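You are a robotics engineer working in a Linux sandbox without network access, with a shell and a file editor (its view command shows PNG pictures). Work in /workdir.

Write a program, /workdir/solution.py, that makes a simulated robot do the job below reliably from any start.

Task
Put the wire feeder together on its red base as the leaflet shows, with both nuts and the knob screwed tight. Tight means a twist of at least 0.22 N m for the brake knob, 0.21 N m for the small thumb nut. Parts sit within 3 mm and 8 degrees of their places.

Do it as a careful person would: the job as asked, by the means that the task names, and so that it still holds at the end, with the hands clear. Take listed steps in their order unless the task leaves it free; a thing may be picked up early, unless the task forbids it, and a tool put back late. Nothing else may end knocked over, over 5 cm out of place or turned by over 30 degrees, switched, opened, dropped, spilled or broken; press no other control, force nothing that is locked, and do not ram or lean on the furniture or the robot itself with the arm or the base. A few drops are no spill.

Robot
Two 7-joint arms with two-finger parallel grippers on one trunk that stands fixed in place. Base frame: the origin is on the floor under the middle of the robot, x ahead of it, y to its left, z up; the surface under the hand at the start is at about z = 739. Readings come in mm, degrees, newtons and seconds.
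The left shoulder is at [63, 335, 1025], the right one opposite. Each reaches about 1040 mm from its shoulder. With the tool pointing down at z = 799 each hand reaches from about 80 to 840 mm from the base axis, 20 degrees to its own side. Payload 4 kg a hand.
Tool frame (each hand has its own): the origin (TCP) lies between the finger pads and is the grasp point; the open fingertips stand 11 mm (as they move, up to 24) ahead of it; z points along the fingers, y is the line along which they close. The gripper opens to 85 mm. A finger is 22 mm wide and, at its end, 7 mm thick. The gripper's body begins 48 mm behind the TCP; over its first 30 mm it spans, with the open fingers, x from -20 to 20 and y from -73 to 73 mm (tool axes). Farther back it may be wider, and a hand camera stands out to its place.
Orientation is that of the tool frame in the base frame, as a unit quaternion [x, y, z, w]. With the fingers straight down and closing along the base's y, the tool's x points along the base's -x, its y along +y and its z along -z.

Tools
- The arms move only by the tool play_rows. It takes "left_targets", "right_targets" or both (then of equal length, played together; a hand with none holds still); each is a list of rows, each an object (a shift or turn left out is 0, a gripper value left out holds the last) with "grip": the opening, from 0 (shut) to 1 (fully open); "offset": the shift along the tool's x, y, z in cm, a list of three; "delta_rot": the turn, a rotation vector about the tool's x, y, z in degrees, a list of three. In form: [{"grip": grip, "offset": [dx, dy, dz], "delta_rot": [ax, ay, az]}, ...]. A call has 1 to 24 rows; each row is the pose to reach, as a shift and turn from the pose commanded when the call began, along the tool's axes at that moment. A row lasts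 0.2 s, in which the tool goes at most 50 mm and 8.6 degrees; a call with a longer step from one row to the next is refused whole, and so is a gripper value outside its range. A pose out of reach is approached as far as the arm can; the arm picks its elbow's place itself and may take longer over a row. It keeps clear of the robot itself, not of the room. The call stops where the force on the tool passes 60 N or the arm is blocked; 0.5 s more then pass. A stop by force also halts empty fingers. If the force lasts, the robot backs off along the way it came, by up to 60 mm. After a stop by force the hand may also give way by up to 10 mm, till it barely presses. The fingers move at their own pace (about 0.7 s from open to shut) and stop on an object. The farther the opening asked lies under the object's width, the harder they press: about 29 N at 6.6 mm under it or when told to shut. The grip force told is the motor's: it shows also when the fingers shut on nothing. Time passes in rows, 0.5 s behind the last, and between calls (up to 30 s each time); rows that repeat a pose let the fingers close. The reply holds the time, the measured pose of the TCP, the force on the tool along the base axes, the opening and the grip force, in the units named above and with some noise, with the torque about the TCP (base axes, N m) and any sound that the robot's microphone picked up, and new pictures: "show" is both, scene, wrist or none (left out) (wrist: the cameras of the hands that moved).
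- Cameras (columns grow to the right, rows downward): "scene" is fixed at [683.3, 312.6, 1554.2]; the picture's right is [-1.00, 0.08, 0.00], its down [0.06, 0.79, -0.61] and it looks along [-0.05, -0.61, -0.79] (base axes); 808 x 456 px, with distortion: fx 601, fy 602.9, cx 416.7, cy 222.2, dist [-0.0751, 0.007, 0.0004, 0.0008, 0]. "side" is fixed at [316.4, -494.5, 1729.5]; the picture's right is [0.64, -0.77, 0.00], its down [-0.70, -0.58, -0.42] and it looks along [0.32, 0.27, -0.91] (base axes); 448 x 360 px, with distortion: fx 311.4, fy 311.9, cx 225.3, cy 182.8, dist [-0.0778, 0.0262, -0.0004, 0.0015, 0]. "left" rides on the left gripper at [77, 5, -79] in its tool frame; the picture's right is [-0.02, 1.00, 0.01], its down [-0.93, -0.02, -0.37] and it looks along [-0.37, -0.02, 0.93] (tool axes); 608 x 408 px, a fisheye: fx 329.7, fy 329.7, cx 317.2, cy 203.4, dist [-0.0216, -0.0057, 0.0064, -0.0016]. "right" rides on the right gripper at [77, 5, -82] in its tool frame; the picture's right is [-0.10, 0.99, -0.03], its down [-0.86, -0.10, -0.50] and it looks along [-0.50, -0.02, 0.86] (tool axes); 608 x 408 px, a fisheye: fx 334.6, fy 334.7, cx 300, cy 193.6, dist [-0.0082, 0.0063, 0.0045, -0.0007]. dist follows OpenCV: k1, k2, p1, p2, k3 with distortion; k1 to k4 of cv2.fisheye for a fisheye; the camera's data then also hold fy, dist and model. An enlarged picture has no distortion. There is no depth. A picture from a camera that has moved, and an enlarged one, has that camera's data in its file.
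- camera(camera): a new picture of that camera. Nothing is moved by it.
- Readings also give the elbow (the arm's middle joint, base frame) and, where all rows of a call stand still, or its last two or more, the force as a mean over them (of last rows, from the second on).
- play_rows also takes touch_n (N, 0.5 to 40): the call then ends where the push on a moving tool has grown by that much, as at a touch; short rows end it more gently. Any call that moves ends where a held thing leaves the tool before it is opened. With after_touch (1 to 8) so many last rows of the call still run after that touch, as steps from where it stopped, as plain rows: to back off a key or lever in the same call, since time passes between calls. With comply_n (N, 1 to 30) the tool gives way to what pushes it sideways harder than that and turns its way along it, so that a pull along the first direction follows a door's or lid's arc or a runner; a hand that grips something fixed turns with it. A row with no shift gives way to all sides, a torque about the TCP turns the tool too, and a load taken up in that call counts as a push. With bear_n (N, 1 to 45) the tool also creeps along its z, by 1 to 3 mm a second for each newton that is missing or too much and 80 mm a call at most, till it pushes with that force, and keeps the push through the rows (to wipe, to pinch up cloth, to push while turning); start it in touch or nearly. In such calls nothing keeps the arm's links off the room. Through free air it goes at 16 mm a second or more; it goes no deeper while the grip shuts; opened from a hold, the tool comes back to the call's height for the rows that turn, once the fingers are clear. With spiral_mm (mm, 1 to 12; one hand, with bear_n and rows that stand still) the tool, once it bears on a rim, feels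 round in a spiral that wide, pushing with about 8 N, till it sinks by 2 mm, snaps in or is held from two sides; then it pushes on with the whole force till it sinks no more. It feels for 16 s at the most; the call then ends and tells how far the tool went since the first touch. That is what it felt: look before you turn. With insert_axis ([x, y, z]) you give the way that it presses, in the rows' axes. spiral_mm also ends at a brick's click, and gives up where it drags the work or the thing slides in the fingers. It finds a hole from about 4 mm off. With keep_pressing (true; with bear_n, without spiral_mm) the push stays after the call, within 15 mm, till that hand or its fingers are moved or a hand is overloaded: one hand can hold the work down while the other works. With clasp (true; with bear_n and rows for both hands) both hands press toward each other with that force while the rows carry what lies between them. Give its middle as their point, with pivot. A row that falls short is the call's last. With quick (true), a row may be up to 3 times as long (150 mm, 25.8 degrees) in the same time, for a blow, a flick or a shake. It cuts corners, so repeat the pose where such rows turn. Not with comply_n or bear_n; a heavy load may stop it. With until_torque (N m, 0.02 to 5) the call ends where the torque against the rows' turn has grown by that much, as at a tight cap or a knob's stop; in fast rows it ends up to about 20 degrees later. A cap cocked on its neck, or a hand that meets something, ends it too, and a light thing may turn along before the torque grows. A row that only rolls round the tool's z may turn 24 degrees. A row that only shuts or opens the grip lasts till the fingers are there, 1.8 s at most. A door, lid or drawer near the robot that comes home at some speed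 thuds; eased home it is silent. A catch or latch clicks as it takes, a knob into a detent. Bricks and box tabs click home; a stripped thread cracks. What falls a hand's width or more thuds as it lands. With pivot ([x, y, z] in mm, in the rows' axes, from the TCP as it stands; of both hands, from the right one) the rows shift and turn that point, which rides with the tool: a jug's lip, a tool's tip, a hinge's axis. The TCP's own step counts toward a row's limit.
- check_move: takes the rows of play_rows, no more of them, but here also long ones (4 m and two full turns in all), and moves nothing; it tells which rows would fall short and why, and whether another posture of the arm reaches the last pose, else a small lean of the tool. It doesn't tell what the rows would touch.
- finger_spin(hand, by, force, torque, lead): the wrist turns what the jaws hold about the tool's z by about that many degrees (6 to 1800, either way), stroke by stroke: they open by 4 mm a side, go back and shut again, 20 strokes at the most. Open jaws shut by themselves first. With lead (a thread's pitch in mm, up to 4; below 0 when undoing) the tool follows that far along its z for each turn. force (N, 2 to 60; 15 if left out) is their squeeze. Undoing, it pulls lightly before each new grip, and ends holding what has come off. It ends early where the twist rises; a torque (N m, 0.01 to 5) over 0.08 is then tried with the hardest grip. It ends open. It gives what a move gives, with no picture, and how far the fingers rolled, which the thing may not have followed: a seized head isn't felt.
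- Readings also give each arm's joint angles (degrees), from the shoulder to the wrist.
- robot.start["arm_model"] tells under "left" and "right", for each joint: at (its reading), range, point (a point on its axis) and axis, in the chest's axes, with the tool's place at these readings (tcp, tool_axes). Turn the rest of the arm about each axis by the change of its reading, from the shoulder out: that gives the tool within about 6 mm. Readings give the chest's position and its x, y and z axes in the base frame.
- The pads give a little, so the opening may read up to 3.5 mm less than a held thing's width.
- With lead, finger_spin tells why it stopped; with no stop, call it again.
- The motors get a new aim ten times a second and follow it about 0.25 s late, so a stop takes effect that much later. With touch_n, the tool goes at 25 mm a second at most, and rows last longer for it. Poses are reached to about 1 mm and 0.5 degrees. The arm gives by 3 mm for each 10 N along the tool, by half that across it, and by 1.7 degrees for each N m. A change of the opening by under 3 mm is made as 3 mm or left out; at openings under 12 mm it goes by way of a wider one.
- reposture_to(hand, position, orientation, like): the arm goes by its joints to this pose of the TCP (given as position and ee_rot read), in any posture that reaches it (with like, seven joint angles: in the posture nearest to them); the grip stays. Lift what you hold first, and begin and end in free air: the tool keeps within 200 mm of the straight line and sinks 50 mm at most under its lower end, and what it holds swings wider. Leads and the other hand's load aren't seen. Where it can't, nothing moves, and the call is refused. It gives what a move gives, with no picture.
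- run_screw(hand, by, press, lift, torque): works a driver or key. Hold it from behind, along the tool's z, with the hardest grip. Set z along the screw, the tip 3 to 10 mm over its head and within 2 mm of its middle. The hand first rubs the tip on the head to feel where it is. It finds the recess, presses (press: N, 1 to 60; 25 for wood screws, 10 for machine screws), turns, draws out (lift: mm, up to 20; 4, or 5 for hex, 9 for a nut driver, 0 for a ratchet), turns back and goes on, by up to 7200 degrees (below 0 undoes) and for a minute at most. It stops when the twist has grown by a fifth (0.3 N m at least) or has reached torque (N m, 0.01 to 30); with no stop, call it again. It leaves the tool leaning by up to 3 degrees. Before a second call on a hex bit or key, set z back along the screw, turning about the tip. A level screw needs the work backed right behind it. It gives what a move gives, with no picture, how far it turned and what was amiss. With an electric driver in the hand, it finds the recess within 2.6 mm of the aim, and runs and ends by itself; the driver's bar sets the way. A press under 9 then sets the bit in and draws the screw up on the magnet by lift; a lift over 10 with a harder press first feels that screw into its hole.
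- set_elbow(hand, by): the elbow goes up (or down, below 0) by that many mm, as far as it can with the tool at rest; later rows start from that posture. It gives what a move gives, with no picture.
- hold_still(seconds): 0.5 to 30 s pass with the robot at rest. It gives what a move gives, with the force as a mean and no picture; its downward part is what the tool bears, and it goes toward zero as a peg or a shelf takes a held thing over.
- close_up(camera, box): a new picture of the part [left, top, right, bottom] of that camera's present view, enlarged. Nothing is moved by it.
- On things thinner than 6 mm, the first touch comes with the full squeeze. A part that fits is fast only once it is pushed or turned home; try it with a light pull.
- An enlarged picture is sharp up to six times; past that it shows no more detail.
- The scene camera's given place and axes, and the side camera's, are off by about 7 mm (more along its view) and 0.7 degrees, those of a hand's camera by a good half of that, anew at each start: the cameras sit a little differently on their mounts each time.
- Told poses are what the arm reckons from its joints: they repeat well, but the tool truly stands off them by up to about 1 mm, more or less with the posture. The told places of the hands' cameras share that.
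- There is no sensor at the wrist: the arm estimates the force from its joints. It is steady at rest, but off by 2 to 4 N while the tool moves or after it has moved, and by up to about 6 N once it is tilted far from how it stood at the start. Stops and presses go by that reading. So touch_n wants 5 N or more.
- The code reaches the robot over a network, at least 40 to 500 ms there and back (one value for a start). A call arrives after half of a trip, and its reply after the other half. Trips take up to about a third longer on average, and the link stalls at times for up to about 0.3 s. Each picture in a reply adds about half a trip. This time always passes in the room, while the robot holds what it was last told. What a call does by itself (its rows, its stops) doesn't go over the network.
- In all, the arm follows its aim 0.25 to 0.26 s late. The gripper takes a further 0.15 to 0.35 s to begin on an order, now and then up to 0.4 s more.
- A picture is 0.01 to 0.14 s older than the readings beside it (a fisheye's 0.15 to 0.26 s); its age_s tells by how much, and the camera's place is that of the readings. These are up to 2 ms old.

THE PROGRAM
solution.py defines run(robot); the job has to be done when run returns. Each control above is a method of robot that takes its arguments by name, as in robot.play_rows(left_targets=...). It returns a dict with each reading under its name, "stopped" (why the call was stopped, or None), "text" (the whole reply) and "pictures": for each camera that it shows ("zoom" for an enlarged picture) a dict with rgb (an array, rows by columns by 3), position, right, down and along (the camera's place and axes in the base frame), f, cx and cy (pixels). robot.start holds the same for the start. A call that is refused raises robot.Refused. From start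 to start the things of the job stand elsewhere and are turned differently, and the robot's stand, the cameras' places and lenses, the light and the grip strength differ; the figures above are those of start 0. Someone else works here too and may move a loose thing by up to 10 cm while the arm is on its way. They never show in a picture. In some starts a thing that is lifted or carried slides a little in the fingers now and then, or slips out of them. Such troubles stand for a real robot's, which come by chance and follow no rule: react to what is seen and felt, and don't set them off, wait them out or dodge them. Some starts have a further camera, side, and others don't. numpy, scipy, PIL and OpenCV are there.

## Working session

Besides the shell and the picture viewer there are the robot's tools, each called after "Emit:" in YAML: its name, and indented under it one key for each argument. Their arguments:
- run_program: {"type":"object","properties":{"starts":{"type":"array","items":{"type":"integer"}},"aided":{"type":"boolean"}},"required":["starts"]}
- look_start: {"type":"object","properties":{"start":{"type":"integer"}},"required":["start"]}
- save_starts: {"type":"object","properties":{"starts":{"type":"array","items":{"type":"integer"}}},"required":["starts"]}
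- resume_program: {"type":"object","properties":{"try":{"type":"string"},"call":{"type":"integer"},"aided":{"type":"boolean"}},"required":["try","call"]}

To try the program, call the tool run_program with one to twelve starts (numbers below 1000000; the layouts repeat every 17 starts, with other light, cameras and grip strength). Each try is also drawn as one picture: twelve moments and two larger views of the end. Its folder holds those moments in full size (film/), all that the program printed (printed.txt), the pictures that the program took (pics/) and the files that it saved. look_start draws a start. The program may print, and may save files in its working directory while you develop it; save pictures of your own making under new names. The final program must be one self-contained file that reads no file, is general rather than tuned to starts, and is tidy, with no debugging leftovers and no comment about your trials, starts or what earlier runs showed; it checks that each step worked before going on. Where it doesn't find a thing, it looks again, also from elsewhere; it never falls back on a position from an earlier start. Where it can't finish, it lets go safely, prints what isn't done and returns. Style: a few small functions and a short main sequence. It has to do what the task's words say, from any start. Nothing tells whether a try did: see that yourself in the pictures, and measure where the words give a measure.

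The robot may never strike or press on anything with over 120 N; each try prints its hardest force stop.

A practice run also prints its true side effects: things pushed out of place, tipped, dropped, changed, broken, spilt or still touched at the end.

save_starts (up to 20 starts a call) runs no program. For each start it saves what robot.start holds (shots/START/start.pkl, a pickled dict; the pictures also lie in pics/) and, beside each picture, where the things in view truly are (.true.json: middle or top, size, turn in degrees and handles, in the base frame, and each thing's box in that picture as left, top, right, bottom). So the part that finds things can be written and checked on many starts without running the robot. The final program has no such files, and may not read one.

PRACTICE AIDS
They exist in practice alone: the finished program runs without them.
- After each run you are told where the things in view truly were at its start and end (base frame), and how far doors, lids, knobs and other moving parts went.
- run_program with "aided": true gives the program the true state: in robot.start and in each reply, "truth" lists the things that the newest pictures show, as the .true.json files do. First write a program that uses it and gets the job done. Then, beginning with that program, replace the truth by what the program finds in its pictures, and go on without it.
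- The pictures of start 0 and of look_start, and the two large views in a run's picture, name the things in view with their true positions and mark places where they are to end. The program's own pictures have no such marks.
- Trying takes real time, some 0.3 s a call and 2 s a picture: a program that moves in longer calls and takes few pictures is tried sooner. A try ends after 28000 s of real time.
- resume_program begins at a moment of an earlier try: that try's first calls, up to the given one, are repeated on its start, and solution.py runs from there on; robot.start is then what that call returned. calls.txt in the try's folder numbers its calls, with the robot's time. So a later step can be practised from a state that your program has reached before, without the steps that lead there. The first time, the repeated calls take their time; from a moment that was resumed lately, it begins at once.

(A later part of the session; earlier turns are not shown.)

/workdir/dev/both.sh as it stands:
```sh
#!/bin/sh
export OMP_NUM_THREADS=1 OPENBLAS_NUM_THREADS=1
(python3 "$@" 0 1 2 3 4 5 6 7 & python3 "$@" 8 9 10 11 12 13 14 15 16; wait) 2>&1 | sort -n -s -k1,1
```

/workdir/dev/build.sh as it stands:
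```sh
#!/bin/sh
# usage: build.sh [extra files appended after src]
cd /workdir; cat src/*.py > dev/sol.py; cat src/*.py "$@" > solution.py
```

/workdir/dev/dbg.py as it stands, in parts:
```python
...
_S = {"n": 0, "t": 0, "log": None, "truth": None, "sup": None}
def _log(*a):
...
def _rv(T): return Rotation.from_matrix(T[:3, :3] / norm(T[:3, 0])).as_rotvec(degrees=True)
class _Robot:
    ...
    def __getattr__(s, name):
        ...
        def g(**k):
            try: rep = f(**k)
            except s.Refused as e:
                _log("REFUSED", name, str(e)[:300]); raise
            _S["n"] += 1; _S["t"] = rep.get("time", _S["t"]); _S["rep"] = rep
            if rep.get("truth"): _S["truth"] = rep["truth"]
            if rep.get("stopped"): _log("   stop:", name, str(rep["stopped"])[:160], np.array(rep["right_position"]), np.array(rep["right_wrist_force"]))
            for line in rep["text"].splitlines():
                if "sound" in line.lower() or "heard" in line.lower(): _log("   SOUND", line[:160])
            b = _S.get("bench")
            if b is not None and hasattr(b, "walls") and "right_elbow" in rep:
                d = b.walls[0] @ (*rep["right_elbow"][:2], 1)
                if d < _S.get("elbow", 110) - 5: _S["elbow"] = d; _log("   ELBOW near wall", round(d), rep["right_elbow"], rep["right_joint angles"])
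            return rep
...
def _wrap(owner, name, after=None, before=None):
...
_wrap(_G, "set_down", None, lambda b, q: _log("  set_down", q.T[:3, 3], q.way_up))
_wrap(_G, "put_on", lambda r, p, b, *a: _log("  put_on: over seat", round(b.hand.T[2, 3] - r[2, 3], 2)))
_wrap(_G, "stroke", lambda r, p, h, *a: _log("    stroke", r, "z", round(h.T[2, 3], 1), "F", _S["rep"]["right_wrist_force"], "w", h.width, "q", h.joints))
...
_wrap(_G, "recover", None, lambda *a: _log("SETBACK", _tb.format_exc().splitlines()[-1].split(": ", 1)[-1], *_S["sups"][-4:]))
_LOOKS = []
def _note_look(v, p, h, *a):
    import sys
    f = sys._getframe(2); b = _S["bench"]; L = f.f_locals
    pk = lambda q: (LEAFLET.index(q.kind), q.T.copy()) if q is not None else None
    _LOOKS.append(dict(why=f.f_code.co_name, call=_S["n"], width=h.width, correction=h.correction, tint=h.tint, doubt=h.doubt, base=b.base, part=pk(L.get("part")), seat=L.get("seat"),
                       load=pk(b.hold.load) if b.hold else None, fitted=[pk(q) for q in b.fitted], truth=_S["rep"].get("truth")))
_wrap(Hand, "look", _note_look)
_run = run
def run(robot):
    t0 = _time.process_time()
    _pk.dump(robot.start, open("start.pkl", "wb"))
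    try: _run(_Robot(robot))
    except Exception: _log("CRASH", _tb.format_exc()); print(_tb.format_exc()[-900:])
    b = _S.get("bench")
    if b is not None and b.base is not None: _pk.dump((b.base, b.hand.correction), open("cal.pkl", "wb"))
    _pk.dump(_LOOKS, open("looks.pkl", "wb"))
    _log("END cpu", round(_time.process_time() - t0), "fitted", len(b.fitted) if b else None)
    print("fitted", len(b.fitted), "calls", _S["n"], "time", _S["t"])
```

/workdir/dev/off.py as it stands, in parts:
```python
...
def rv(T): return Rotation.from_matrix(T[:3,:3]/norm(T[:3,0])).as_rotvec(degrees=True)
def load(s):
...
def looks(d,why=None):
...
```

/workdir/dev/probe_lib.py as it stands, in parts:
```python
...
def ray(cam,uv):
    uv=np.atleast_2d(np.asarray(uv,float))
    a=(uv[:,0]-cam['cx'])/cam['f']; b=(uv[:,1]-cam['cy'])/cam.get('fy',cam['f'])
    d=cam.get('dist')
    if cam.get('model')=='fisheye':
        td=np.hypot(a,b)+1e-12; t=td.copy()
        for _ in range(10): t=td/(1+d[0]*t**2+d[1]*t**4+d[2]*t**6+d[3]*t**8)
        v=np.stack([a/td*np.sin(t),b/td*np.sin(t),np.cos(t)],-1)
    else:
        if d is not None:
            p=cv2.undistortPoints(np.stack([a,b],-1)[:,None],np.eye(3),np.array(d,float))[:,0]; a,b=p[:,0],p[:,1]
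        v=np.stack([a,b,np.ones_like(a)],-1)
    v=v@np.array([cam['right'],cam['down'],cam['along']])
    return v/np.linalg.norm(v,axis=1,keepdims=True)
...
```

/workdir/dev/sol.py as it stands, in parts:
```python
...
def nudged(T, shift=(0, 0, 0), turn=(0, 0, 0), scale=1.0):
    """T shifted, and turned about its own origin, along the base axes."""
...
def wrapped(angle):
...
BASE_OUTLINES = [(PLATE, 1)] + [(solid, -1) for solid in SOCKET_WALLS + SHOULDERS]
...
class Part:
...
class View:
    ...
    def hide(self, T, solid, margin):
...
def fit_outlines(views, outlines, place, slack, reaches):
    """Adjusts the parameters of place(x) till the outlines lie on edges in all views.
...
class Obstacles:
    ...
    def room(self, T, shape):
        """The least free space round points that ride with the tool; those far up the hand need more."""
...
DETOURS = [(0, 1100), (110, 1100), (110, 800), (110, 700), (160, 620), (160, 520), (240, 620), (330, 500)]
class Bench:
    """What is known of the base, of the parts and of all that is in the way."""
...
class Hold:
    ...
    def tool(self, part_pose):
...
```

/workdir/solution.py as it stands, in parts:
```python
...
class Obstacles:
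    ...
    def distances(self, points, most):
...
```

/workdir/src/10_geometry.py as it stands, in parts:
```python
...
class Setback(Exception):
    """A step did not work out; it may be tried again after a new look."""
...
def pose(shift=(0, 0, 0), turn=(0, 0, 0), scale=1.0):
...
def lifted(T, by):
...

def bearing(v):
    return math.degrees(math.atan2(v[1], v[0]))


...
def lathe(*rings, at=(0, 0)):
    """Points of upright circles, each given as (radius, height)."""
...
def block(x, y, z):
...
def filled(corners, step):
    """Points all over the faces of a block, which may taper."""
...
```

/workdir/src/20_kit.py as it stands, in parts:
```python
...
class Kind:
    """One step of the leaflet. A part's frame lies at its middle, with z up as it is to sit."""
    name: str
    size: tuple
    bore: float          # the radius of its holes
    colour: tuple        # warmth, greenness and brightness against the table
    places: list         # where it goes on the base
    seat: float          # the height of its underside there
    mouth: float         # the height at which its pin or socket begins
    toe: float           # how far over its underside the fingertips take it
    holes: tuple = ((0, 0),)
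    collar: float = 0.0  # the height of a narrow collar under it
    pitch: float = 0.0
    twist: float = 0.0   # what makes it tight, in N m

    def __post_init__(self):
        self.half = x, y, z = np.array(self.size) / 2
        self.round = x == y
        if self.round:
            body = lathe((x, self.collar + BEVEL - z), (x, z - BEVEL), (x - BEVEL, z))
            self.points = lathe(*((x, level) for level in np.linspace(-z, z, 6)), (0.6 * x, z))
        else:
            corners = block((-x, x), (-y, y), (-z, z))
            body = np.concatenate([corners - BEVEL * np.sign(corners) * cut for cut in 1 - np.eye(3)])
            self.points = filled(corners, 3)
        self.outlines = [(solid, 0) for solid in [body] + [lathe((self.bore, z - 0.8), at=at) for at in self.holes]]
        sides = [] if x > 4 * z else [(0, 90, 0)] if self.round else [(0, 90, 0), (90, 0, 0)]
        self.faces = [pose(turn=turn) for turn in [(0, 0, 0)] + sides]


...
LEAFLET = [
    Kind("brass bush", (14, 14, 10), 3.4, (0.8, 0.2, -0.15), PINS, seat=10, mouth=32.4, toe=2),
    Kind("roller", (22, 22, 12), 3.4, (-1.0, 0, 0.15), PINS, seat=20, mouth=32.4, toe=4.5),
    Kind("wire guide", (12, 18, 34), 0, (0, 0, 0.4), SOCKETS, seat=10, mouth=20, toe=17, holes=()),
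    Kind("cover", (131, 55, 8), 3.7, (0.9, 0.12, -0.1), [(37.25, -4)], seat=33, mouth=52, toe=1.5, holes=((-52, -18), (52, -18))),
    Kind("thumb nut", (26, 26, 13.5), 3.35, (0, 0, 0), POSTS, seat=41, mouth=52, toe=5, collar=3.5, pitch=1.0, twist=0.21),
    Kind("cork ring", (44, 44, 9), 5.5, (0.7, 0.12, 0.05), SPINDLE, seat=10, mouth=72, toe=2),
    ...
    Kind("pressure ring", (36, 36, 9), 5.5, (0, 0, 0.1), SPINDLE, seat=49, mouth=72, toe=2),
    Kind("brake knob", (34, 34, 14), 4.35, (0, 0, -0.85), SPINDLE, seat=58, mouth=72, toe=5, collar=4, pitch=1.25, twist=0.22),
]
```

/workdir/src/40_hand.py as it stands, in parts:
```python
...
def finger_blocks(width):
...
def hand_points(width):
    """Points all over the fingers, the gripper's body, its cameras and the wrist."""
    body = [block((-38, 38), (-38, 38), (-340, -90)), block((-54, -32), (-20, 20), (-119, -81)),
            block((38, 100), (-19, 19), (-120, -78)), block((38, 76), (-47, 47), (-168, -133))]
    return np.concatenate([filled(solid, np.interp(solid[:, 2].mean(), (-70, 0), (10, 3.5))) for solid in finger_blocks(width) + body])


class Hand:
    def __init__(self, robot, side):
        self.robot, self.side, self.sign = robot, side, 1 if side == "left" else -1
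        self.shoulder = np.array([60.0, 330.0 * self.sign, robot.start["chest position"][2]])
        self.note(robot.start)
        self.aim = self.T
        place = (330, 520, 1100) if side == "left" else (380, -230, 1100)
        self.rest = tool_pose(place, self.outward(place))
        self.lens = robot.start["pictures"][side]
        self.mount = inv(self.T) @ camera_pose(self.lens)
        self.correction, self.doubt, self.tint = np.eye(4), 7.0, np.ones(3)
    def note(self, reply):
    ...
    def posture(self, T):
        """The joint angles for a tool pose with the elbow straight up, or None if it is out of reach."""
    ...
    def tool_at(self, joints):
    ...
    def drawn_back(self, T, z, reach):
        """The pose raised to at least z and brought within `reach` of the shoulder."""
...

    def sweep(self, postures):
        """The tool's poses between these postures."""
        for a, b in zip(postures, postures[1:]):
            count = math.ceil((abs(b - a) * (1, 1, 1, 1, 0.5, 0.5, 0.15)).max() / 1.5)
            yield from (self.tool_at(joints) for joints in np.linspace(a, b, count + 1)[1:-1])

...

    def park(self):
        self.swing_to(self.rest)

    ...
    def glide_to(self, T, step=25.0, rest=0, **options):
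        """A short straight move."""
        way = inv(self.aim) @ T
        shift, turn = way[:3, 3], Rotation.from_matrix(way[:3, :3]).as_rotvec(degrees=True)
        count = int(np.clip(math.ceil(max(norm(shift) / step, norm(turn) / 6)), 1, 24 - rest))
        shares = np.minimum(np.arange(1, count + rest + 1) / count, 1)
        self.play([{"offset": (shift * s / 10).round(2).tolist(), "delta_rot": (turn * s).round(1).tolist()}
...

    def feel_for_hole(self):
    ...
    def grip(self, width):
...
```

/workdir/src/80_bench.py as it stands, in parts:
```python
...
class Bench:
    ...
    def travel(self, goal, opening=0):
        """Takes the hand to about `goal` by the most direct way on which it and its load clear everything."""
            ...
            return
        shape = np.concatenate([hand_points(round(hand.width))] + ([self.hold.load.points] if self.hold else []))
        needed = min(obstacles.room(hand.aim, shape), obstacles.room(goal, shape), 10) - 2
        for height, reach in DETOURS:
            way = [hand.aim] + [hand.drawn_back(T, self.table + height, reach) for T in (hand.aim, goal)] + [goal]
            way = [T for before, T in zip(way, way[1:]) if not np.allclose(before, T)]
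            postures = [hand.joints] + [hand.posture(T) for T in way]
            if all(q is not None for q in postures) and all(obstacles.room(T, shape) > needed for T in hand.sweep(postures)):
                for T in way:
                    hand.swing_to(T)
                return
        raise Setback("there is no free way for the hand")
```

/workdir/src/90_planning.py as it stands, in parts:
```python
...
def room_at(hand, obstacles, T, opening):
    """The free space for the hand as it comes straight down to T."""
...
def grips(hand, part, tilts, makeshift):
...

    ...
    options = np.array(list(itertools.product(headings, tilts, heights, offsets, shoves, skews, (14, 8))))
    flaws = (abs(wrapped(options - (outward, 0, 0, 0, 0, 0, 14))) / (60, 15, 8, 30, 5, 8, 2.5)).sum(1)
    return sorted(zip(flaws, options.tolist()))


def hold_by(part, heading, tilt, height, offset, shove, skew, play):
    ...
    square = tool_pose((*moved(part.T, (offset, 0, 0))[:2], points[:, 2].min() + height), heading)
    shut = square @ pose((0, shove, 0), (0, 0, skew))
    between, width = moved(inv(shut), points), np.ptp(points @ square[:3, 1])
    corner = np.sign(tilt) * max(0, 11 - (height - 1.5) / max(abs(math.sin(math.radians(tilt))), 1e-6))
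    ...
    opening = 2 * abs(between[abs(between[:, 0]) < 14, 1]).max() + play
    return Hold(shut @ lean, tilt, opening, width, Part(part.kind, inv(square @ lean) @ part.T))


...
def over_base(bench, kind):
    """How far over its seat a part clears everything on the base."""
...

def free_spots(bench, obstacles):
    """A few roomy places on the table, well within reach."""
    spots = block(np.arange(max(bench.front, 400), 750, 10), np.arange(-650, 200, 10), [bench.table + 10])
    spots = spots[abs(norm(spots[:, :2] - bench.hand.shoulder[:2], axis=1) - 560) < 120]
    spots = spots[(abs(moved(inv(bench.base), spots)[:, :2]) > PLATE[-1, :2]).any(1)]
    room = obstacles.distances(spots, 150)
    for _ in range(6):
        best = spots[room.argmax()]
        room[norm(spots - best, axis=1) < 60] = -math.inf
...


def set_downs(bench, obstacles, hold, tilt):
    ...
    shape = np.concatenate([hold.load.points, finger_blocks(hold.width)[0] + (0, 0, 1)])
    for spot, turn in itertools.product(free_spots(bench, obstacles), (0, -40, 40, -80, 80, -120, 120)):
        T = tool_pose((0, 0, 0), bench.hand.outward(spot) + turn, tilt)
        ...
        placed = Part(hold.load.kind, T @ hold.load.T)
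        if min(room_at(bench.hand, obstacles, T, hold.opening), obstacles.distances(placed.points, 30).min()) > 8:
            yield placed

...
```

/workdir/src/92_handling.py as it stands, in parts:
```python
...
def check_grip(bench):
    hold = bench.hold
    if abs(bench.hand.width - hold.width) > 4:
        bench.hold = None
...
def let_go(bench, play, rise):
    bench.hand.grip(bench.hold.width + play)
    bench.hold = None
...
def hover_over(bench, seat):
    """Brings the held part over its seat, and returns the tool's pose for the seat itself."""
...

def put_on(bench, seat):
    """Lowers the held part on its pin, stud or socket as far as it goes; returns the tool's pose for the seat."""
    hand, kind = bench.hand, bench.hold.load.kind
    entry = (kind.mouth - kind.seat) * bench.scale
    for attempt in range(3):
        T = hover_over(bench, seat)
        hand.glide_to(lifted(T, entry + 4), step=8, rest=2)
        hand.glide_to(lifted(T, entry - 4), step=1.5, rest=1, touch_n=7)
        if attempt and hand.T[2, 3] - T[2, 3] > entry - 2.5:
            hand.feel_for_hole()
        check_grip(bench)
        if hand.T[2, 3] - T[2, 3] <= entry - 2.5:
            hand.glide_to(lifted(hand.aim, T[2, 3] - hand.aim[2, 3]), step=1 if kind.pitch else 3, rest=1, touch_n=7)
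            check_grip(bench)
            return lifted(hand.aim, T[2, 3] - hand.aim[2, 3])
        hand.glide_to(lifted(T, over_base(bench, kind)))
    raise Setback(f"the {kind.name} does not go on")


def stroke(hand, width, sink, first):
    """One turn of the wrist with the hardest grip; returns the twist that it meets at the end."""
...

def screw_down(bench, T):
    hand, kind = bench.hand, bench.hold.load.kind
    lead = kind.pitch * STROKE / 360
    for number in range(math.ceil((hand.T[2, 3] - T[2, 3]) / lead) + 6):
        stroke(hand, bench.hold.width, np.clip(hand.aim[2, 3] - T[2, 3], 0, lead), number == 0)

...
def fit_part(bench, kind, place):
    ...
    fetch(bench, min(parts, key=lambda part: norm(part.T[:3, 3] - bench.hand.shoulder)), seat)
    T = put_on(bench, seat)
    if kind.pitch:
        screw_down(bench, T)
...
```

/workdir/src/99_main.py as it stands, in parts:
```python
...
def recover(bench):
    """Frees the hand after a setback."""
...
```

View /workdir/runs/018_start0/film.png

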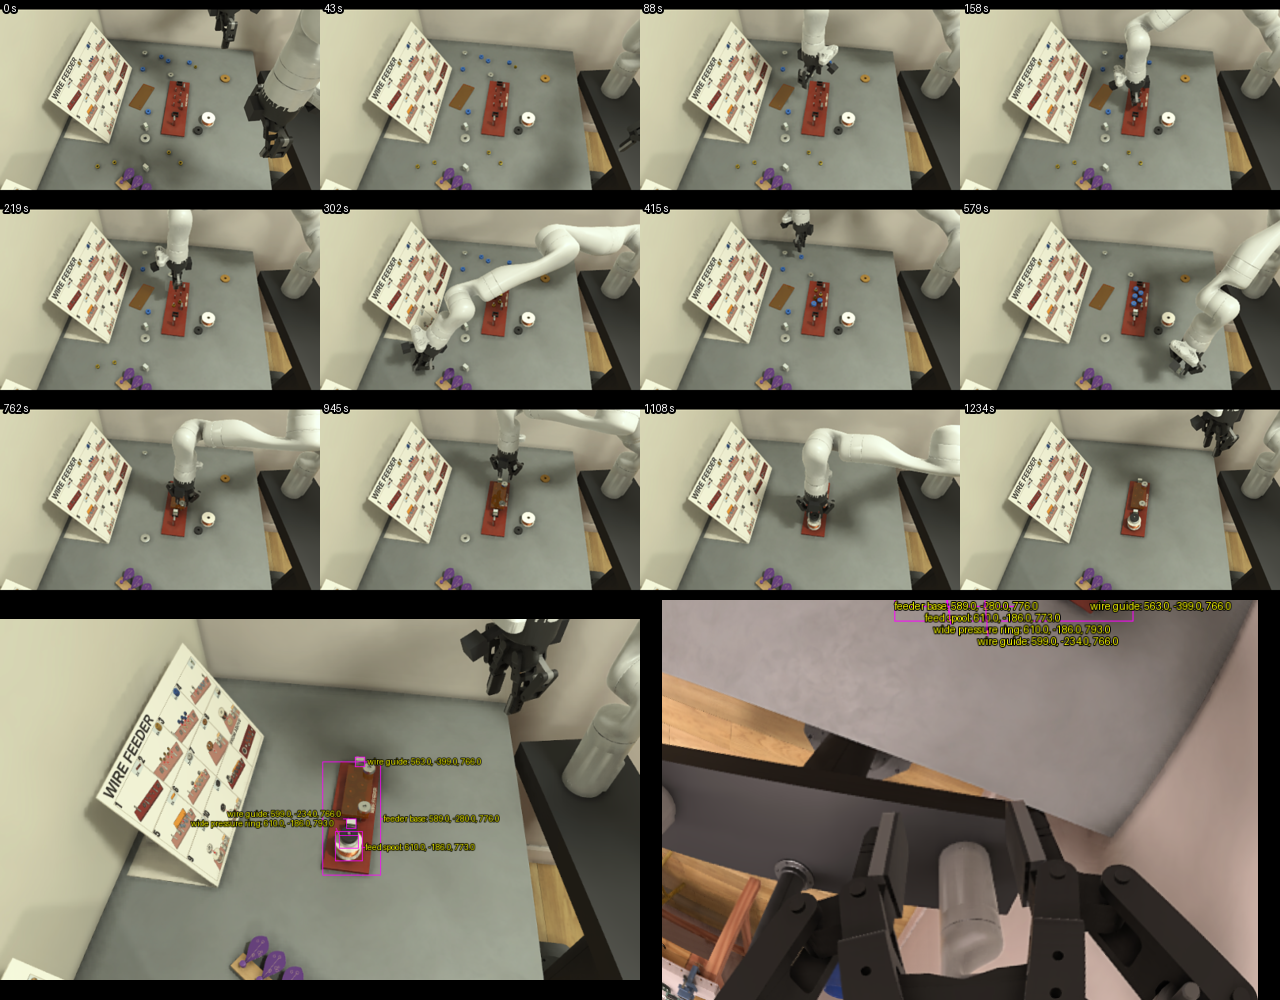

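```bash
cd /workdir && cat > dev/t_depth.py <<'EOF'
import sys; sys.path.insert(0,'/workdir/dev')
from off import *
np.set_printoptions(precision=1)
for d in sys.argv[1:]:
    print(d); row=''
    for l in looks('/workdir/runs/'+d):
        v=l['view']
        if l['why']=='inspect':
            p=l['part']; T0,_=fit_outlines([v],p.outlines,lambda x:nudged(p.T,(x[0],x[1],0),(0,0,x[2])),(2,2,3),(24,16,8,4))
            T,sup=fit_outlines([v],p.outlines,lambda x:nudged(T0,x[:3],(0,0,x[3])),(3,3,3,3),(6,4)); row=f"{p.kind.name[-6:]:7s} insp dz {(T-T0)[2,3]:5.1f} s{sup[0]:.2f}"
        if l['why']=='check_base':
            for q in [Part(q.kind,l['base']@q.T) for q in l['fitted']]+[Part(l['load'].kind,v.tool@l['load'].T)]: v.hide(q.T,q.kind.points,1.5)
            B=l['base']; T,sup=fit_outlines([v],BASE_OUTLINES,lambda x:nudged(B,x[:3],(0,0,x[3])),(2,2,2,1),(16,8,4,3)); row+=f" | base dz {(T-B)[2,3]:5.1f} at {T[:2,3]}"
        if l['why']=='check_load':
            p=l['load']; T0,s0=fit_outlines([v],p.outlines,lambda x:v.tool@nudged(p.T,(x[0],x[1],0)),(3,.3),(24,12,6))
            T,sup=fit_outlines([v],p.outlines,lambda x:v.tool@nudged(p.T,x[:3]),(3,.3,3),(24,12,6,4))
            T2,s2=fit_outlines([v],p.outlines,lambda x:v.tool@nudged(p.T,x[:3],(0,x[3],0)),(3,.3,3,5),(24,12,6,4))
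            f=lambda T:(inv(v.tool)@T-p.T)[:3,3]
            print(row,f" | load {f(T0)[0]:5.1f} | {f(T)} s{sup[0]:.2f} | {f(T2)[::2]} {rv(inv(v.tool)@T2@inv(p.T))[1]:.1f}"); row=''
EOF
python3 dev/t_depth.py 018_start0 018_start2 018_start3
```

```text
018_start0
s bush  insp dz  -0.1 s0.95 | base dz  -0.3 at [ 589.8 -280. ]  | load   0.6 | [ 1.5  0.2 -1.1] s1.00 | [ 1.5 -1.1] 0.5
s bush  insp dz   0.9 s0.95 | base dz  -0.0 at [ 589.7 -280.6]  | load  -0.4 | [ 1.   0.2 -1.8] s1.00 | [ 1.  -1.9] -1.5
s bush  insp dz   0.7 s0.97 | base dz  -0.2 at [ 589.8 -280.2]  | load  -0.2 | [ 1.1  0.2 -1.7] s0.99 | [ 1.2 -1.7] -1.5
s bush  insp dz   1.1 s1.00 | base dz   0.3 at [ 590.  -280.6]  | load   0.1 | [ 1.2  0.2 -1.5] s0.99 | [ 1.3 -1.6] -1.9
s bush  insp dz   0.9 s0.99 | base dz  -0.4 at [ 589.7 -280.2]  | load  -0.1 | [ 1.2  0.2 -1.8] s1.00 | [ 1.3 -1.8] -1.9
roller  insp dz  -0.6 s1.00 | base dz  -0.4 at [ 589.8 -280.4]  | load   0.2 | [-0.5  0.1  1. ] s0.98 | [-0.4  0.9] 0.9
roller  insp dz  -0.4 s0.98 | base dz   0.1 at [ 589.8 -280.4]  | load   0.1 | [-0.3  0.1  0.6] s0.97 | [-0.2  0.5] 0.9
roller  insp dz  -0.5 s0.99 | base dz  -0.2 at [ 589.8 -280.2]  | load   0.2 | [-0.4  0.1  0.8] s1.00 | [-0.4  0.7] 0.4
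roller  insp dz  -0.2 s0.98 | base dz   0.1 at [ 589.6 -280.5]  | load  -0.3 | [-1.   0.1  1. ] s0.99 | [-0.9  0.9] 1.2
roller  insp dz  -0.6 s0.96 | base dz  -0.1 at [ 590.  -280.3]  | load   0.9 | [0.1 0.1 1. ] s0.92 | [0.1 1. ] 0.3
 guide  insp dz  -0.7 s0.99 | base dz   0.3 at [ 589.9 -280.3]  | load  -0.0 | [-0.3  0.   0.3] s1.00 | [-0.4  0.5] 0.2
 | base dz  -0.1 at [ 590.  -280.5]  | load  -0.0 | [-0.2  0.   0.3] s1.00 | [-0.3  0.4] 0.1
 guide  insp dz  -0.8 s0.94 | base dz   0.0 at [ 589.7 -280.4]  | load  -0.1 | [-1.  -0.1  1.3] s1.00 | [-2.4  3.1] 1.5
cover   insp dz   1.9 s1.00 | base dz   0.2 at [ 589.4 -280.5]  | load  -0.3 | [ 1.   0.1 -1.7] s0.99 | [ 1.  -1.8] 0.5
mb nut  insp dz  -1.0 s0.86 | base dz   0.2 at [ 589.5 -280.6]  | load  -0.2 | [-0.9  0.1  1.1] s0.85 | [-0.7  0.8] 0.6
mb nut  insp dz  -3.1 s0.89 | base dz   0.1 at [ 589.8 -279.5]  | load  -0.3 | [-1.4  0.   1.7] s0.92 | [-1.   1.2] 0.8
k ring  insp dz  -0.7 s0.99 | base dz   0.8 at [ 589.7 -279.3]  | load   0.0 | [-0.7  0.1  0.8] s0.99 | [-0.7  1. ] -0.3
spool   insp dz   1.1 s0.95 | base dz   0.7 at [ 589.6 -279.4]  | load  -0.0 | [ 0.7  0.2 -1.2] s0.96 | [ 0.7 -1.1] -0.8
e ring  insp dz  -1.1 s0.99 | base dz   0.6 at [ 589.9 -279.3]  | load   0.3 | [-0.3  0.1  0.7] s0.96 | [-0.6  1. ] -0.8
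e knob  insp dz  -0.7 s0.96 | base dz   0.0 at [ 589.1 -279.6]  | load  -0.1 | [-0.6  0.1  0.9] s0.95 | [-0.1  0.2] 1.5
018_start2
s bush  insp dz   1.2 s0.98 | base dz  -0.1 at [ 685.3 -218.8]  | load   0.4 | [ 2.  -0.1 -2. ] s1.00 | [ 2. -2.] 0.4
s bush  insp dz   0.2 s0.93 | base dz   0.3 at [ 685.3 -219.2]  | load   0.8 | [ 2.3 -0.1 -2. ] s1.00 | [ 2.3 -2. ] -1.3
s bush  insp dz   0.9 s0.98 | base dz   0.1 at [ 685.3 -218.9]  | load   0.4 | [ 1.7 -0.1 -1.6] s1.00 | [ 1.7 -1.6] 0.5
s bush  insp dz   1.2 s0.94 | base dz   1.1 at [ 685.8 -218.7]  | load   0.4 | [ 1.5 -0.1 -1.5] s1.00 | [ 1.5 -1.6] -1.6
s bush  insp dz   1.4 s0.98 | base dz   0.0 at [ 685.3 -218.9]  | load   0.6 | [ 1.9 -0.1 -1.6] s0.96 | [ 1.9 -1.6] 0.8
roller  insp dz  -0.3 s0.97 | base dz  -0.1 at [ 685.2 -219.2]  | load   1.0 | [ 0.2 -0.1  1.1] s1.00 | [0.3 1. ] 0.8
roller  insp dz  -0.1 s0.97 | base dz   0.2 at [ 685.4 -218.9]  | load   0.9 | [ 0.3 -0.   0.9] s0.99 | [0.3 1. ] 1.3
roller  insp dz  -0.1 s0.98 | base dz  -0.1 at [ 685.1 -219.1]  | load   0.7 | [ 0.2 -0.   0.7] s0.99 | [0.2 0.8] 1.2
roller  insp dz  -0.3 s0.97 | base dz   0.2 at [ 685.1 -219.1]  | load   0.6 | [ 0.2 -0.   0.6] s0.99 | [0.3 0.4] 1.3
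roller  insp dz  -0.5 s0.98 | base dz  -0.7 at [ 685.4 -218.7]  | load   0.1 | [-0.3 -0.1  0.5] s0.97 | [-0.3  0.5] 0.2
 guide  insp dz  -0.9 s0.99 | base dz   0.6 at [ 685.4 -219. ]  | load  -0.2 | [ 0.  -0.  -0.3] s1.00 | [-0.4  0.2] 0.6
 guide  insp dz   0.1 s1.00 | base dz  -0.1 at [ 685.3 -219. ]  | load   0.6 | [-0.7 -0.4  1.5] s0.99 | [-2.   3.1] 1.4
 | base dz   0.0 at [ 685.2 -218.9]  | load  -0.1 | [-1.2  0.2  1.3] s0.99 | [-2.6  3. ] 1.5
cover   insp dz   2.4 s1.00 | base dz   0.6 at [ 685.4 -218.9]  | load   0.1 | [ 1.3 -0.3 -0.9] s0.86 | [ 1.2 -1. ] 0.2
mb nut  insp dz  -2.6 s0.88 | base dz   0.2 at [ 685.2 -219. ]  | load  -0.2 | [-0.9 -0.2  1.1] s0.87 | [-0.6  0.6] 0.5
mb nut  insp dz  -0.7 s0.79 | base dz   0.4 at [ 685.4 -218.1]  | load   0.6 | [-0.3 -0.1  1.2] s0.97 | [-0.2  1.1] 0.4
k ring  insp dz  -0.1 s1.00 | base dz   1.1 at [ 685.6 -218.6]  | load  -0.0 | [-0.3 -0.1  0.3] s0.99 | [-0.5  0.6] -0.3
spool   insp dz   1.6 s0.94 | base dz   0.7 at [ 685.4 -218.8]  | load  -0.2 | [ 1.1 -0.1 -0.9] s0.93 | [ 1.  -0.7] -0.8
e ring  insp dz  -0.8 s0.98 | base dz   0.9 at [ 685.4 -218.5]  | load   1.2 | [ 0.5 -0.1  0.8] s0.95 | [0.3 1.1] -0.6
e knob  insp dz  -0.6 s0.89 | base dz   0.2 at [ 685.3 -218.9]  | load  -0.1 | [-0.8 -0.1  1.1] s0.94 | [-0.2  0.4] 1.5
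018_start3
s bush  insp dz   0.9 s0.91 | base dz   0.3 at [571.5 -38.6]  | load   0.4 | [ 1.8  0.  -1.8] s0.99 | [ 1.8 -1.8] -0.9
s bush  insp dz   3.4 s0.86 | base dz   0.8 at [571.4 -38.6]  | load  -0.1 | [ 1.5  0.1 -2. ] s1.00 | [ 1.5 -2.1] 0.7
 | base dz   1.0 at [571.  -38.6]  | load  -0.0 | [ 1.7  0.  -2.1] s1.00 | [ 1.7 -2.1] 0.6
s bush  insp dz   3.6 s0.84 | base dz   1.0 at [571.5 -38.3]  | load  -0.8 | [ 1.1  0.1 -2.3] s0.99 | [ 1.1 -2.3] 0.5
s bush  insp dz   4.0 s0.86 | base dz   1.1 at [571.4 -38.8]  | load  -0.1 | [ 1.   0.  -1.3] s0.99 | [ 1.  -1.4] 0.8
s bush  insp dz   3.2 s0.86 | base dz  -0.4 at [571.6 -38.9]  | load   0.1 | [ 1.3  0.1 -1.6] s0.99 | [ 1.3 -1.6] -1.3
roller  insp dz  -0.1 s0.97 | base dz  -0.2 at [571.9 -39.1]  | load  -0.6 | [-0.8  0.   0.2] s1.00 | [-0.6  0.1] 1.0
roller  insp dz  -0.1 s0.97 | base dz   1.6 at [570.9 -39.4]  | load  -0.0 | [ 0.1  0.  -0.1] s0.95 | [ 0.1 -0.2] 0.3
roller  insp dz   0.0 s0.98 | base dz   0.8 at [571.6 -38.5]  | load   0.4 | [-0.1 -0.   0.6] s0.95 | [-0.   0.6] 0.5
 | base dz   0.9 at [571.5 -38.6]  | load   0.0 | [-0.4  0.   0.6] s0.95 | [-0.4  0.6] 0.5
roller  insp dz  -0.2 s0.97 | base dz   2.6 at [571.3 -40. ]  | load  -0.1 | [-0.2  0.   0.1] s0.98 | [-0.1  0. ] 0.5
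roller  insp dz  -0.2 s0.97 | base dz  -0.5 at [571.5 -39. ]  | load  -0.4 | [-0.5  0.   0.1] s0.98 | [-0.3 -0.1] 1.3
 | base dz  -0.5 at [571.6 -39. ]  | load  -0.0 | [-0.1  0.   0.1] s1.00 | [ 0.1 -0.1] 1.3
 guide  insp dz  -0.5 s0.95 | base dz  -0.4 at [571.7 -38.8]  | load   0.9 | [-0.3  0.   1.9] s1.00 | [0.1 1.5] -0.5
 guide  insp dz  -0.2 s0.97 | base dz  -0.3 at [571.2 -39. ]  | load   0.3 | [0.  0.  0.3] s1.00 | [ 0.6 -0.4] -0.9
```

```bash
cd /workdir && tail -32 runs/018_start1/log.txt | head -6 | cut -c1-200; tail -6 runs/018_start1/calls.txt; cat > /tmp/t.py <<'EOF'
import sys; sys.path.insert(0,'/workdir/dev')
from off import *
def trav(self,goal):
    hand, obstacles = self.hand, self.obstacles()
    shape = np.concatenate([hand_points(round(hand.width))] + ([self.hold.load.points] if self.hold else []))
    print(' from',hand.aim[:3,3],hand.joints.round(),obstacles.room(hand.aim, shape),'to',goal[:3,3],hand.posture(goal).round(),obstacles.room(goal, shape))
    for height, reach in DETOURS:
        way = [hand.aim] + [hand.drawn_back(T, self.table + height, reach) for T in (hand.aim, goal)] + [goal]
        way = [T for before, T in zip(way, way[1:]) if not np.allclose(before, T)]
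        postures = [hand.joints] + [hand.posture(T) for T in way]
        print('   ',height,reach,[None if a is None or b is None else round(min([obstacles.room(T,shape) for T in hand.sweep([a,b])]+[99]),1) for a,b in zip(postures,postures[1:])])
old=Bench.travel
def new(self,goal,opening=0):
    try: old(self,goal,opening)
    except Setback: trav(self,goal); raise
Bench.travel=new
sys.argv=['','c','7','13']; exec(open('/workdir/dev/t_plan.py').read())
EOF
python3 /tmp/t.py
```

```text
  File "solution.py", line 1054, in fit_part
    fetch(bench, min(parts, key=lambda part: norm(part.T[:3, 3] - bench.hand.shoulder)), seat)
    ~~~~~^^^^^^^^^^^^^^^^^^^^^^^^^^^^^^^^^^^^^^^^^^^^^^^^^^^^^^^^^^^^^^^^^^^^^^^^^^^^^^^^^^^^^
  File "solution.py", line 985, in fetch
    set_down(bench, stopover)
    ~~~~~~~~^^^^^^^^^^^^^^^^^
363 605.6 s close_up
364 608.6 s play_rows
365 611.4 s play_rows
366 612.6 s play_rows
367 614.4 s play_rows
368 619.3 s reposture_to
 from [ 571.55 -369.44  818.65] [ -4.  34.   0. 121.  -0.  -2.   0.] 10.459867291407605 to [ 578.78 -370.    819.31] [-4. 42.  0. 89. -0. 49. 95.] 12.0
    0 1100 [np.float64(7.8)]
    110 1100 [np.float64(10.4), np.float64(7.7), 12.0]
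    110 800 [np.float64(10.4), np.float64(7.7), 12.0]
    110 700 [np.float64(10.4), np.float64(7.7), 12.0]
    160 620 [np.float64(10.1), np.float64(7.7), 12.0]
    160 520 [np.float64(10.1), np.float64(7.7), 12.0]
    240 620 [np.float64(9.1), np.float64(7.7), np.float64(11.9)]
    330 500 [np.float64(8.0), np.float64(10.1), np.float64(11.6)]
7 68 12s 1s | FAIL roller(579,-370) there is no free
 from [944.85 -91.94 818.05] [ 28.  83.   0.  25.  66.  45. -87.] 12.0 to [ 593.87 -574.28  818.35] [ -0.  53.   0. 111. -75. -55.  18.] 12.0
    0 1100 [-inf]
    110 1100 [12.0, -inf, 12.0]
    110 800 [-inf, 12.0, 12.0]
    110 700 [-inf, 12.0, 12.0]
    160 620 [-inf, 12.0, 12.0]
    160 520 [None, None, 12.0]
    240 620 [12.0, np.float64(2.9), -inf]
    330 500 [12.0, 12.0, np.float64(0.4)]
13 55 14s 1s | spool(961,-98)t60 l0 r12 | FAIL spool(961,-98) there is no free
```

```bash
cd /workdir && python3 - <<'EOF'
def edit(p,*pairs):
    s=open(p).read()
    for a,b in pairs:
        if isinstance(a,tuple):
            i=s.index(a[0]); j=s.index(a[1],i) if a[1] else len(s); s=s[:i]+b+s[j:]
        else:
            assert s.count(a)==1,(p,a,s.count(a)); s=s.replace(a,b)
    open(p,'w').write(s)
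import inspect
open('dev/ed.py','w').write('''def edit(p,*pairs):
    p='/workdir/'+p; s=open(p).read()
    for a,b in pairs:
        if isinstance(a,tuple):
            i=s.index(a[0]); j=s.index(a[1],i) if a[1] else len(s); s=s[:i]+b+s[j:]
        else:
            assert s.count(a)==1,(p,a,s.count(a)); s=s.replace(a,b)
    open(p,'w').write(s)
''')
edit('src/10_geometry.py',('def bearing(v):','''def way_between(A, B):
    """The shift and the turn from A to B, along the axes of A."""
    way = inv(A) @ B
    return way[:3, 3], Rotation.from_matrix(way[:3, :3]).as_rotvec(degrees=True)


def bearing(v):'''))
edit('src/40_hand.py',
(("    body = [block((-38, 38)","\n\nclass Hand"),'''    boxes = [block((-54, -32), (-20, 20), (-119, -81)), block((38, 100), (-19, 19), (-120, -78)), block((38, 76), (-47, 47), (-168, -133))]
    body = lathe(*((38 if z > -200 else 43, z) for z in range(-340, -89, 10)))[::2]
    return np.concatenate([body] + [filled(solid, np.interp(solid[:, 2].mean(), (-70, 0), (10, 3.5))) for solid in finger_blocks(width) + boxes])
'''),
(("    def sweep(self","    def park("),'''    def sweep(self, start, end):
        """The tool's poses between two postures."""
        count = math.ceil((abs(end - start) * (1, 1, 1, 1, 0.5, 0.5, 0.15)).max() / 1.5)
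        return map(self.tool_at, np.linspace(start, end, count + 1)[1:])

    def route(self, joints, goal, is_free, splits=2):
        """Poses through which the arm can swing from this posture to the goal; None if it finds none."""
        start, end = self.tool_at(joints), self.posture(goal)
        if end is None or not is_free(goal):
            return None
        if all(T[2, 3] > min(start[2, 3], goal[2, 3]) - 25 and is_free(T) for T in self.sweep(joints, end)):
            return [goal]
        middle = start @ pose(*np.divide(way_between(start, goal), 2))
        first = splits and self.route(joints, middle, is_free, splits - 1)
        second = first and self.route(self.posture(middle), goal, is_free, splits - 1)
        return first + second if second else None

    def swing_to(self, T, splits=2):
        """A long move, made by the joints so that the elbow stays up and off the walls."""
        joints = self.posture(T)
        if joints is None or splits < 0:
            raise Setback("the arm finds no way")
        try:
            self.note(self.robot.reposture_to(hand=self.side, position=T[:3, 3].tolist(), like=joints.tolist(),
                                              orientation=Rotation.from_matrix(T[:3, :3]).as_quat().tolist()))
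        except self.robot.Refused:
            self.swing_to(self.tool_at((self.joints + joints) / 2), splits - 1)
            self.swing_to(T, splits - 1)
        self.aim = self.T if self.stopped else T
        if self.stopped:
            raise Setback(f"the arm was stopped: {self.stopped}")

'''),
(("        way = inv(self.aim) @ T\n","        count = int("),"        shift, turn = way_between(self.aim, T)\n"))
edit('src/80_bench.py',(("        needed = min(",None),'''        needed = min(obstacles.room(hand.aim, shape), obstacles.room(goal, shape), 10) - 2
        for height, reach in DETOURS:
            way, joints = [hand.aim], hand.joints
            for T in [hand.drawn_back(end, self.table + height, reach) for end in (hand.aim, goal)] + [goal]:
                if np.allclose(T, way[-1]):
                    continue
                leg = hand.route(joints, T, lambda at: obstacles.room(at, shape) > needed)
                if leg is None:
                    break
                way, joints = way + leg, hand.posture(T)
            else:
                for T in way[1:]:
                    hand.swing_to(T)
                return
        raise Setback("there is no free way for the hand")


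'''))
edit('src/90_planning.py',
("    shut = square @ pose((0, shove, 0), (0, 0, skew))\n","    shut, shoved = (square @ pose((0, shove, 0), (0, 0, turn)) for turn in (skew, skew / 2))\n"),
("Part(part.kind, inv(square @ lean) @ part.T))","Part(part.kind, inv(shut @ lean) @ shoved @ inv(square) @ part.T))"),
(("def free_spots(","    spots = block("),'''def free_spots(bench, obstacles, hold):
    """A few roomy places on the table for a held part, well within reach and not far out of its way."""
'''),
("    room = obstacles.distances(spots, 150)\n","    detour = norm(spots - hold.T[:3, 3], axis=1) + norm(spots - bench.base[:3, 3], axis=1)\n    room = obstacles.distances(spots, hold.load.kind.half.max() + 55) - 0.05 * detour\n"),
("free_spots(bench, obstacles), (0","free_spots(bench, obstacles, hold), (0"))
edit('src/92_handling.py',
("    if abs(bench.hand.width - hold.width) > 4:","    if not hold.width - 4 < bench.hand.width < hold.opening - 3:"),
("    bench.hand.grip(bench.hold.width + play)","    bench.hand.grip(bench.hand.width + play)"),
(("def put_on(","def stroke("),'''def put_on(bench, seat):
    """Lowers the held part to its seat, or to the start of its thread; returns the tool's height for the seat."""
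    hand, kind = bench.hand, bench.hold.load.kind
    for _ in range(3):
        T = hover_over(bench, seat)
        hand.glide_to(lifted(T, (kind.mouth - kind.seat) * bench.scale + 4), step=8, rest=4)
        for feeling in range(4):
            if feeling:
                hand.feel_for_hole()
            hand.glide_to(lifted(hand.aim, T[2, 3] - hand.aim[2, 3]), step=1.5, rest=2, touch_n=7)
            check_grip(bench)
            if hand.T[2, 3] < T[2, 3] + kind.thread * bench.scale + 2.5:
                return T[2, 3]
        hand.glide_to(lifted(hand.aim, T[2, 3] - hand.aim[2, 3] + over_base(bench, kind)), step=5)
    raise Setback(f"the {kind.name} does not go on")


'''),
("def screw_down(bench, T):","def screw_down(bench, home):"),("(hand.T[2, 3] - T[2, 3]) / lead","(hand.T[2, 3] - home) / lead"),("np.clip(hand.aim[2, 3] - T[2, 3], 0, lead)","np.clip(hand.aim[2, 3] - home, 0, lead)"),
("    T = put_on(bench, seat)\n","    home = put_on(bench, seat)\n"),("screw_down(bench, T)\n","screw_down(bench, home)\n"))
edit('src/20_kit.py',("    pitch: float = 0.0\n","    thread: float = 0.0  # how far over its seat the thread takes it\n    pitch: float = 0.0\n"),("collar=3.5, ","collar=3.5, thread=5, "),("collar=4, ","collar=4, thread=8.8, "))
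edit('dev/dbg.py',("round(b.hand.T[2, 3] - r[2, 3], 2)","round(b.hand.T[2, 3] - r, 2)"),
('_log("REFUSED", name, str(e)[:300])','_log("REFUSED", name, str(e)[:300], _S["rep"]["right_joint angles"], np.array(k.get("like", [])), np.array(k.get("position", [])))'),
("_LOOKS = []\n",'''_LOOKS = []
def _glide(r, p, h, T, **k):
    import sys
    _log(".glide", sys._getframe(2).f_code.co_name, "off", (h.T - T)[:3, 3], "rot", _rv(h.T @ inv(T)), "F", _S["rep"]["right_wrist_force"], "q3", h.joints[2])
_wrap(Hand, "glide_to", _glide)
def _save_state(b, k, pl):
    pk = lambda L: [(LEAFLET.index(q.kind), q.T) for q in L]
    d = dict(b.__dict__, loose=pk(b.loose), fitted=pk(b.fitted), hold=None, hand={a: v for a, v in b.hand.__dict__.items() if a != "robot"})
    if b.base is not None: d["others"] = b.others.astype(np.float32); _pk.dump(d, open(f"state{_S['n']}.pkl", "wb"))
_wrap(_G, "fit_part", None, _save_state)
'''))
EOF
cat > dev/resume.py <<'EOF'
# resume.py RUN CALL [n parts] [extra files] -> solution.py that goes on from the saved state
import sys,glob,pickle,base64,zlib,subprocess,numpy as np
d=glob.glob('/workdir/runs/'+sys.argv[1])[0]; S=pickle.load(open(f'{d}/state{sys.argv[2]}.pkl','rb'))
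S['hand']['lens']=dict(S['hand']['lens'],rgb=np.zeros_like(S['hand']['lens']['rgb']))
open('/tmp/res.py','w').write(f'''
import base64, zlib
_STATE = _pk.loads(zlib.decompress(base64.b64decode("{base64.b64encode(zlib.compress(pickle.dumps(S))).decode()}")))
def _restore(robot):
    _S["n"] = {sys.argv[2]}
    hand = Hand.__new__(Hand); hand.__dict__.update(_STATE.pop("hand")); hand.robot = robot
    b = Bench(hand); b.__dict__.update(_STATE)
    b.loose, b.fitted = ([Part(LEAFLET[i], T) for i, T in L] for L in (b.loose, b.fitted))
    return b
def _run(robot):
    b = _restore(robot)
    for kind, place in [(k, p) for k in LEAFLET for p in k.places][len(b.fitted):][:{sys.argv[3] if len(sys.argv)>3 else 99}]:
        if not persist(b, kind, place): return
    b.travel(b.hand.rest)
''')
subprocess.run(['/workdir/dev/build.sh','dev/dbg.py','/tmp/res.py']+sys.argv[4:])
EOF
python3 - <<'EOF'
import sys; sys.path.insert(0,'/workdir/dev')
from ed import edit
edit('src/99_main.py',(("def run(robot):",None),'''def persist(bench, kind, place):
    for _ in range(3):
        try:
            fit_part(bench, kind, place)
            return True
        except Setback as setback:
            print(f"{kind.name}: {setback}")
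            recover(bench)
    return False


def run(robot):
    Hand(robot, "left").park()
    bench = Bench(Hand(robot, "right"))
    for kind in LEAFLET:
        for place in kind.places:
            if not persist(bench, kind, place):
                return
    bench.travel(bench.hand.rest)
'''))
EOF
dev/build.sh dev/dbg.py; time dev/both.sh dev/t_plan.py c 2>&1 | cut -c1-200 | tail -20
```

```text
0 65 9s 1s
1 58 11s 1s | guide(982,-29)t48 l0 r11
2 63 9s 0s
3 68 10s 1s | spool(741,314)t42 l0 r12 |  knob(804,331)t60 l0 r12
4 61 10s 0s
5 59 9s 0s | spool(885,81)t60 l0 r11 | FAIL spool(885,81) there is no free
6 64 10s 1s |  bush(758,273)t42 l0 r12
7 68 11s 1s
8 55 10s 1s |  bush(750,-322)t0 l0 r6 |  bush(736,-104)t0 l0 r5
9 66 9s 1s
10 59 9s 1s | cover(775,-408)t55 l0 r11
11 64 11s 1s
12 67 10s 0s | cover(544,-214)t0 l0 r12 narrow | b nut(722,-205)t0 l0 r8
13 47 10s 1s | spool(961,-98)t60 l0 r12 | FAIL spool(961,-98) there is no free | FAIL pressure ring(854,-674) there is no free
14 64 18s 0s | oller(881,-476)t28 l0 r4
15 57 10s 1s |  bush(772,-394)t0 l0 r3 | cover(729,-282)t0 l0 r12 narrow |  ring(869,69)t35 l0 r9
16 59 10s 1s |  bush(477,-528)t0 l0 r9
real	1m42.182s
user	3m4.345s
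sys	0m0.621s
```

```bash
cd /workdir && cat > /tmp/t.py <<'EOF'
import sys; sys.path.insert(0,'/workdir/dev')
from off import *
def trav(self,goal):
    hand, obstacles = self.hand, self.obstacles()
    shape = np.concatenate([hand_points(round(hand.width))] + ([self.hold.load.points] if self.hold else []))
    print(' from',hand.aim[:3,3],hand.joints.round(),obstacles.room(hand.aim, shape),'to',goal[:3,3],hand.posture(goal).round(),obstacles.room(goal, shape))
    for height, reach in DETOURS:
        way = [hand.aim] + [hand.drawn_back(T, self.table + height, reach) for T in (hand.aim, goal)] + [goal]
        way = [T for before, T in zip(way, way[1:]) if not np.allclose(before, T)]
        postures = [hand.joints] + [hand.posture(T) for T in way]
        print('   ',height,reach,[None if a is None or b is None else float(round(min([obstacles.room(T,shape) for T in hand.sweep(a,b)]+[99]),1)) for a,b in zip(postures,postures[1:])],*[None if q is None else q[4:].round() for q in postures[1:-1]])
old=Bench.travel
def new(self,goal,opening=0):
    try: old(self,goal,opening)
    except Setback: trav(self,goal); raise
Bench.travel=new
sys.argv=['','c','5']; exec(open('/workdir/dev/t_plan.py').read())
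EOF
python3 /tmp/t.py
```

```text
 from [872.06  82.94 804.36] [ 40.  83.   0.  29.  69.  44. -91.] 12.0 to [ 710.51 -183.06  804.66] [-10.  77.   0.  44. -57.  86. 123.] 12.0
    0 1100 [-inf]
    110 1100 [12.0, -inf, 12.0] [ 67.  45. -88.] [-57.  87. 121.]
    110 800 [-inf, -3.8, 12.0] [-88. -42.  56.] [-57.  87. 121.]
    110 700 [-inf, -inf, 12.0] [-75. -46.  35.] [-57.  87. 121.]
    160 620 [-inf, 12.0, 12.0] [-74. -49.  30.] [-57.  86. 126.]
    160 520 [None, None, 6.7] None [-56.  80. 140.]
    240 620 [5.2, 12.0, 12.0] [-85. -47.  46.] [-56.  90. 119.]
    330 500 [12.0, -0.3, 0.3] [  82.   52. -124.] [-54.  93. 124.]
5 59 11s 1s | spool(885,81)t60 l0 r11 | FAIL spool(885,81) there is no free
```

```bash
cd /workdir && python3 - <<'EOF'
import sys; sys.path.insert(0,'/workdir/dev')
from ed import edit
edit('src/90_planning.py',
("    for spot, turn in itertools.product(free_spots(bench, obstacles, hold), (0, -40, 40, -80, 80, -120, 120)):","    for turn, spot in itertools.product((0, -20, 20, -45, 45, -80, 80, -120, 120), free_spots(bench, obstacles, hold)):"),
("    for _ in range(6):\n        best = spots","    for _ in range(10):\n        best = spots"),
("""    flaws = (abs(wrapped(options - (outward, 0, 0, 0, 0, 0, 14))) / (60, 15, 8, 30, 5, 8, 2.5)).sum(1)
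    return sorted(zip(flaws, options.tolist()))""","""    flaws = abs(wrapped(options - (outward, 0, 0, 0, 0, 0, 14))) / (60, 15, 8, 30, 5, 8, 2.5)
    return sorted(zip(flaws.sum(1) + flaws[:, 0] * flaws[:, 1], options.tolist()))"""),
("""        if min(room_at(bench.hand, obstacles, T, hold.opening), obstacles.distances(placed.points, 30).min()) > 8:""","""        if room_at(bench.hand, obstacles, T, hold.opening) > 8 and obstacles.distances(placed.points, 30).min() > 20:"""))
edit('src/40_hand.py',("is_free, splits=2)","is_free, splits=3)"))
EOF
dev/build.sh dev/dbg.py; time dev/both.sh dev/t_plan.py c 2>&1 | cut -c1-200 | grep "("
```

```text
1 58 11s 1s | guide(982,-29)t48 l0 r11
3 68 10s 0s | spool(741,314)t42 l0 r12 |  knob(804,331)t60 l0 r12
5 61 10s 1s | spool(885,81)t42 l0 r9
6 64 11s 1s |  bush(758,273)t42 l0 r12
8 55 10s 1s |  bush(750,-322)t0 l0 r6 |  bush(736,-104)t0 l0 r5
10 57 10s 1s | cover(775,-408)t55 l0 r11 | FAIL cover(775,-408) there is no free
12 67 11s 1s | cover(544,-214)t0 l0 r12 narrow | b nut(722,-205)t0 l0 r8
13 47 11s 1s | spool(961,-98)t60 l0 r12 | FAIL spool(961,-98) there is no free | FAIL pressure ring(854,-674) there is no free
14 64 18s 1s | oller(881,-476)t28 l0 r4
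15 57 10s 1s |  bush(772,-394)t0 l0 r3 | cover(729,-282)t0 l0 r12 narrow |  ring(869,69)t35 l0 r9
16 59 11s 1s |  bush(477,-528)t0 l0 r9
real	1m47.687s
user	3m12.936s
sys	0m0.664s
```

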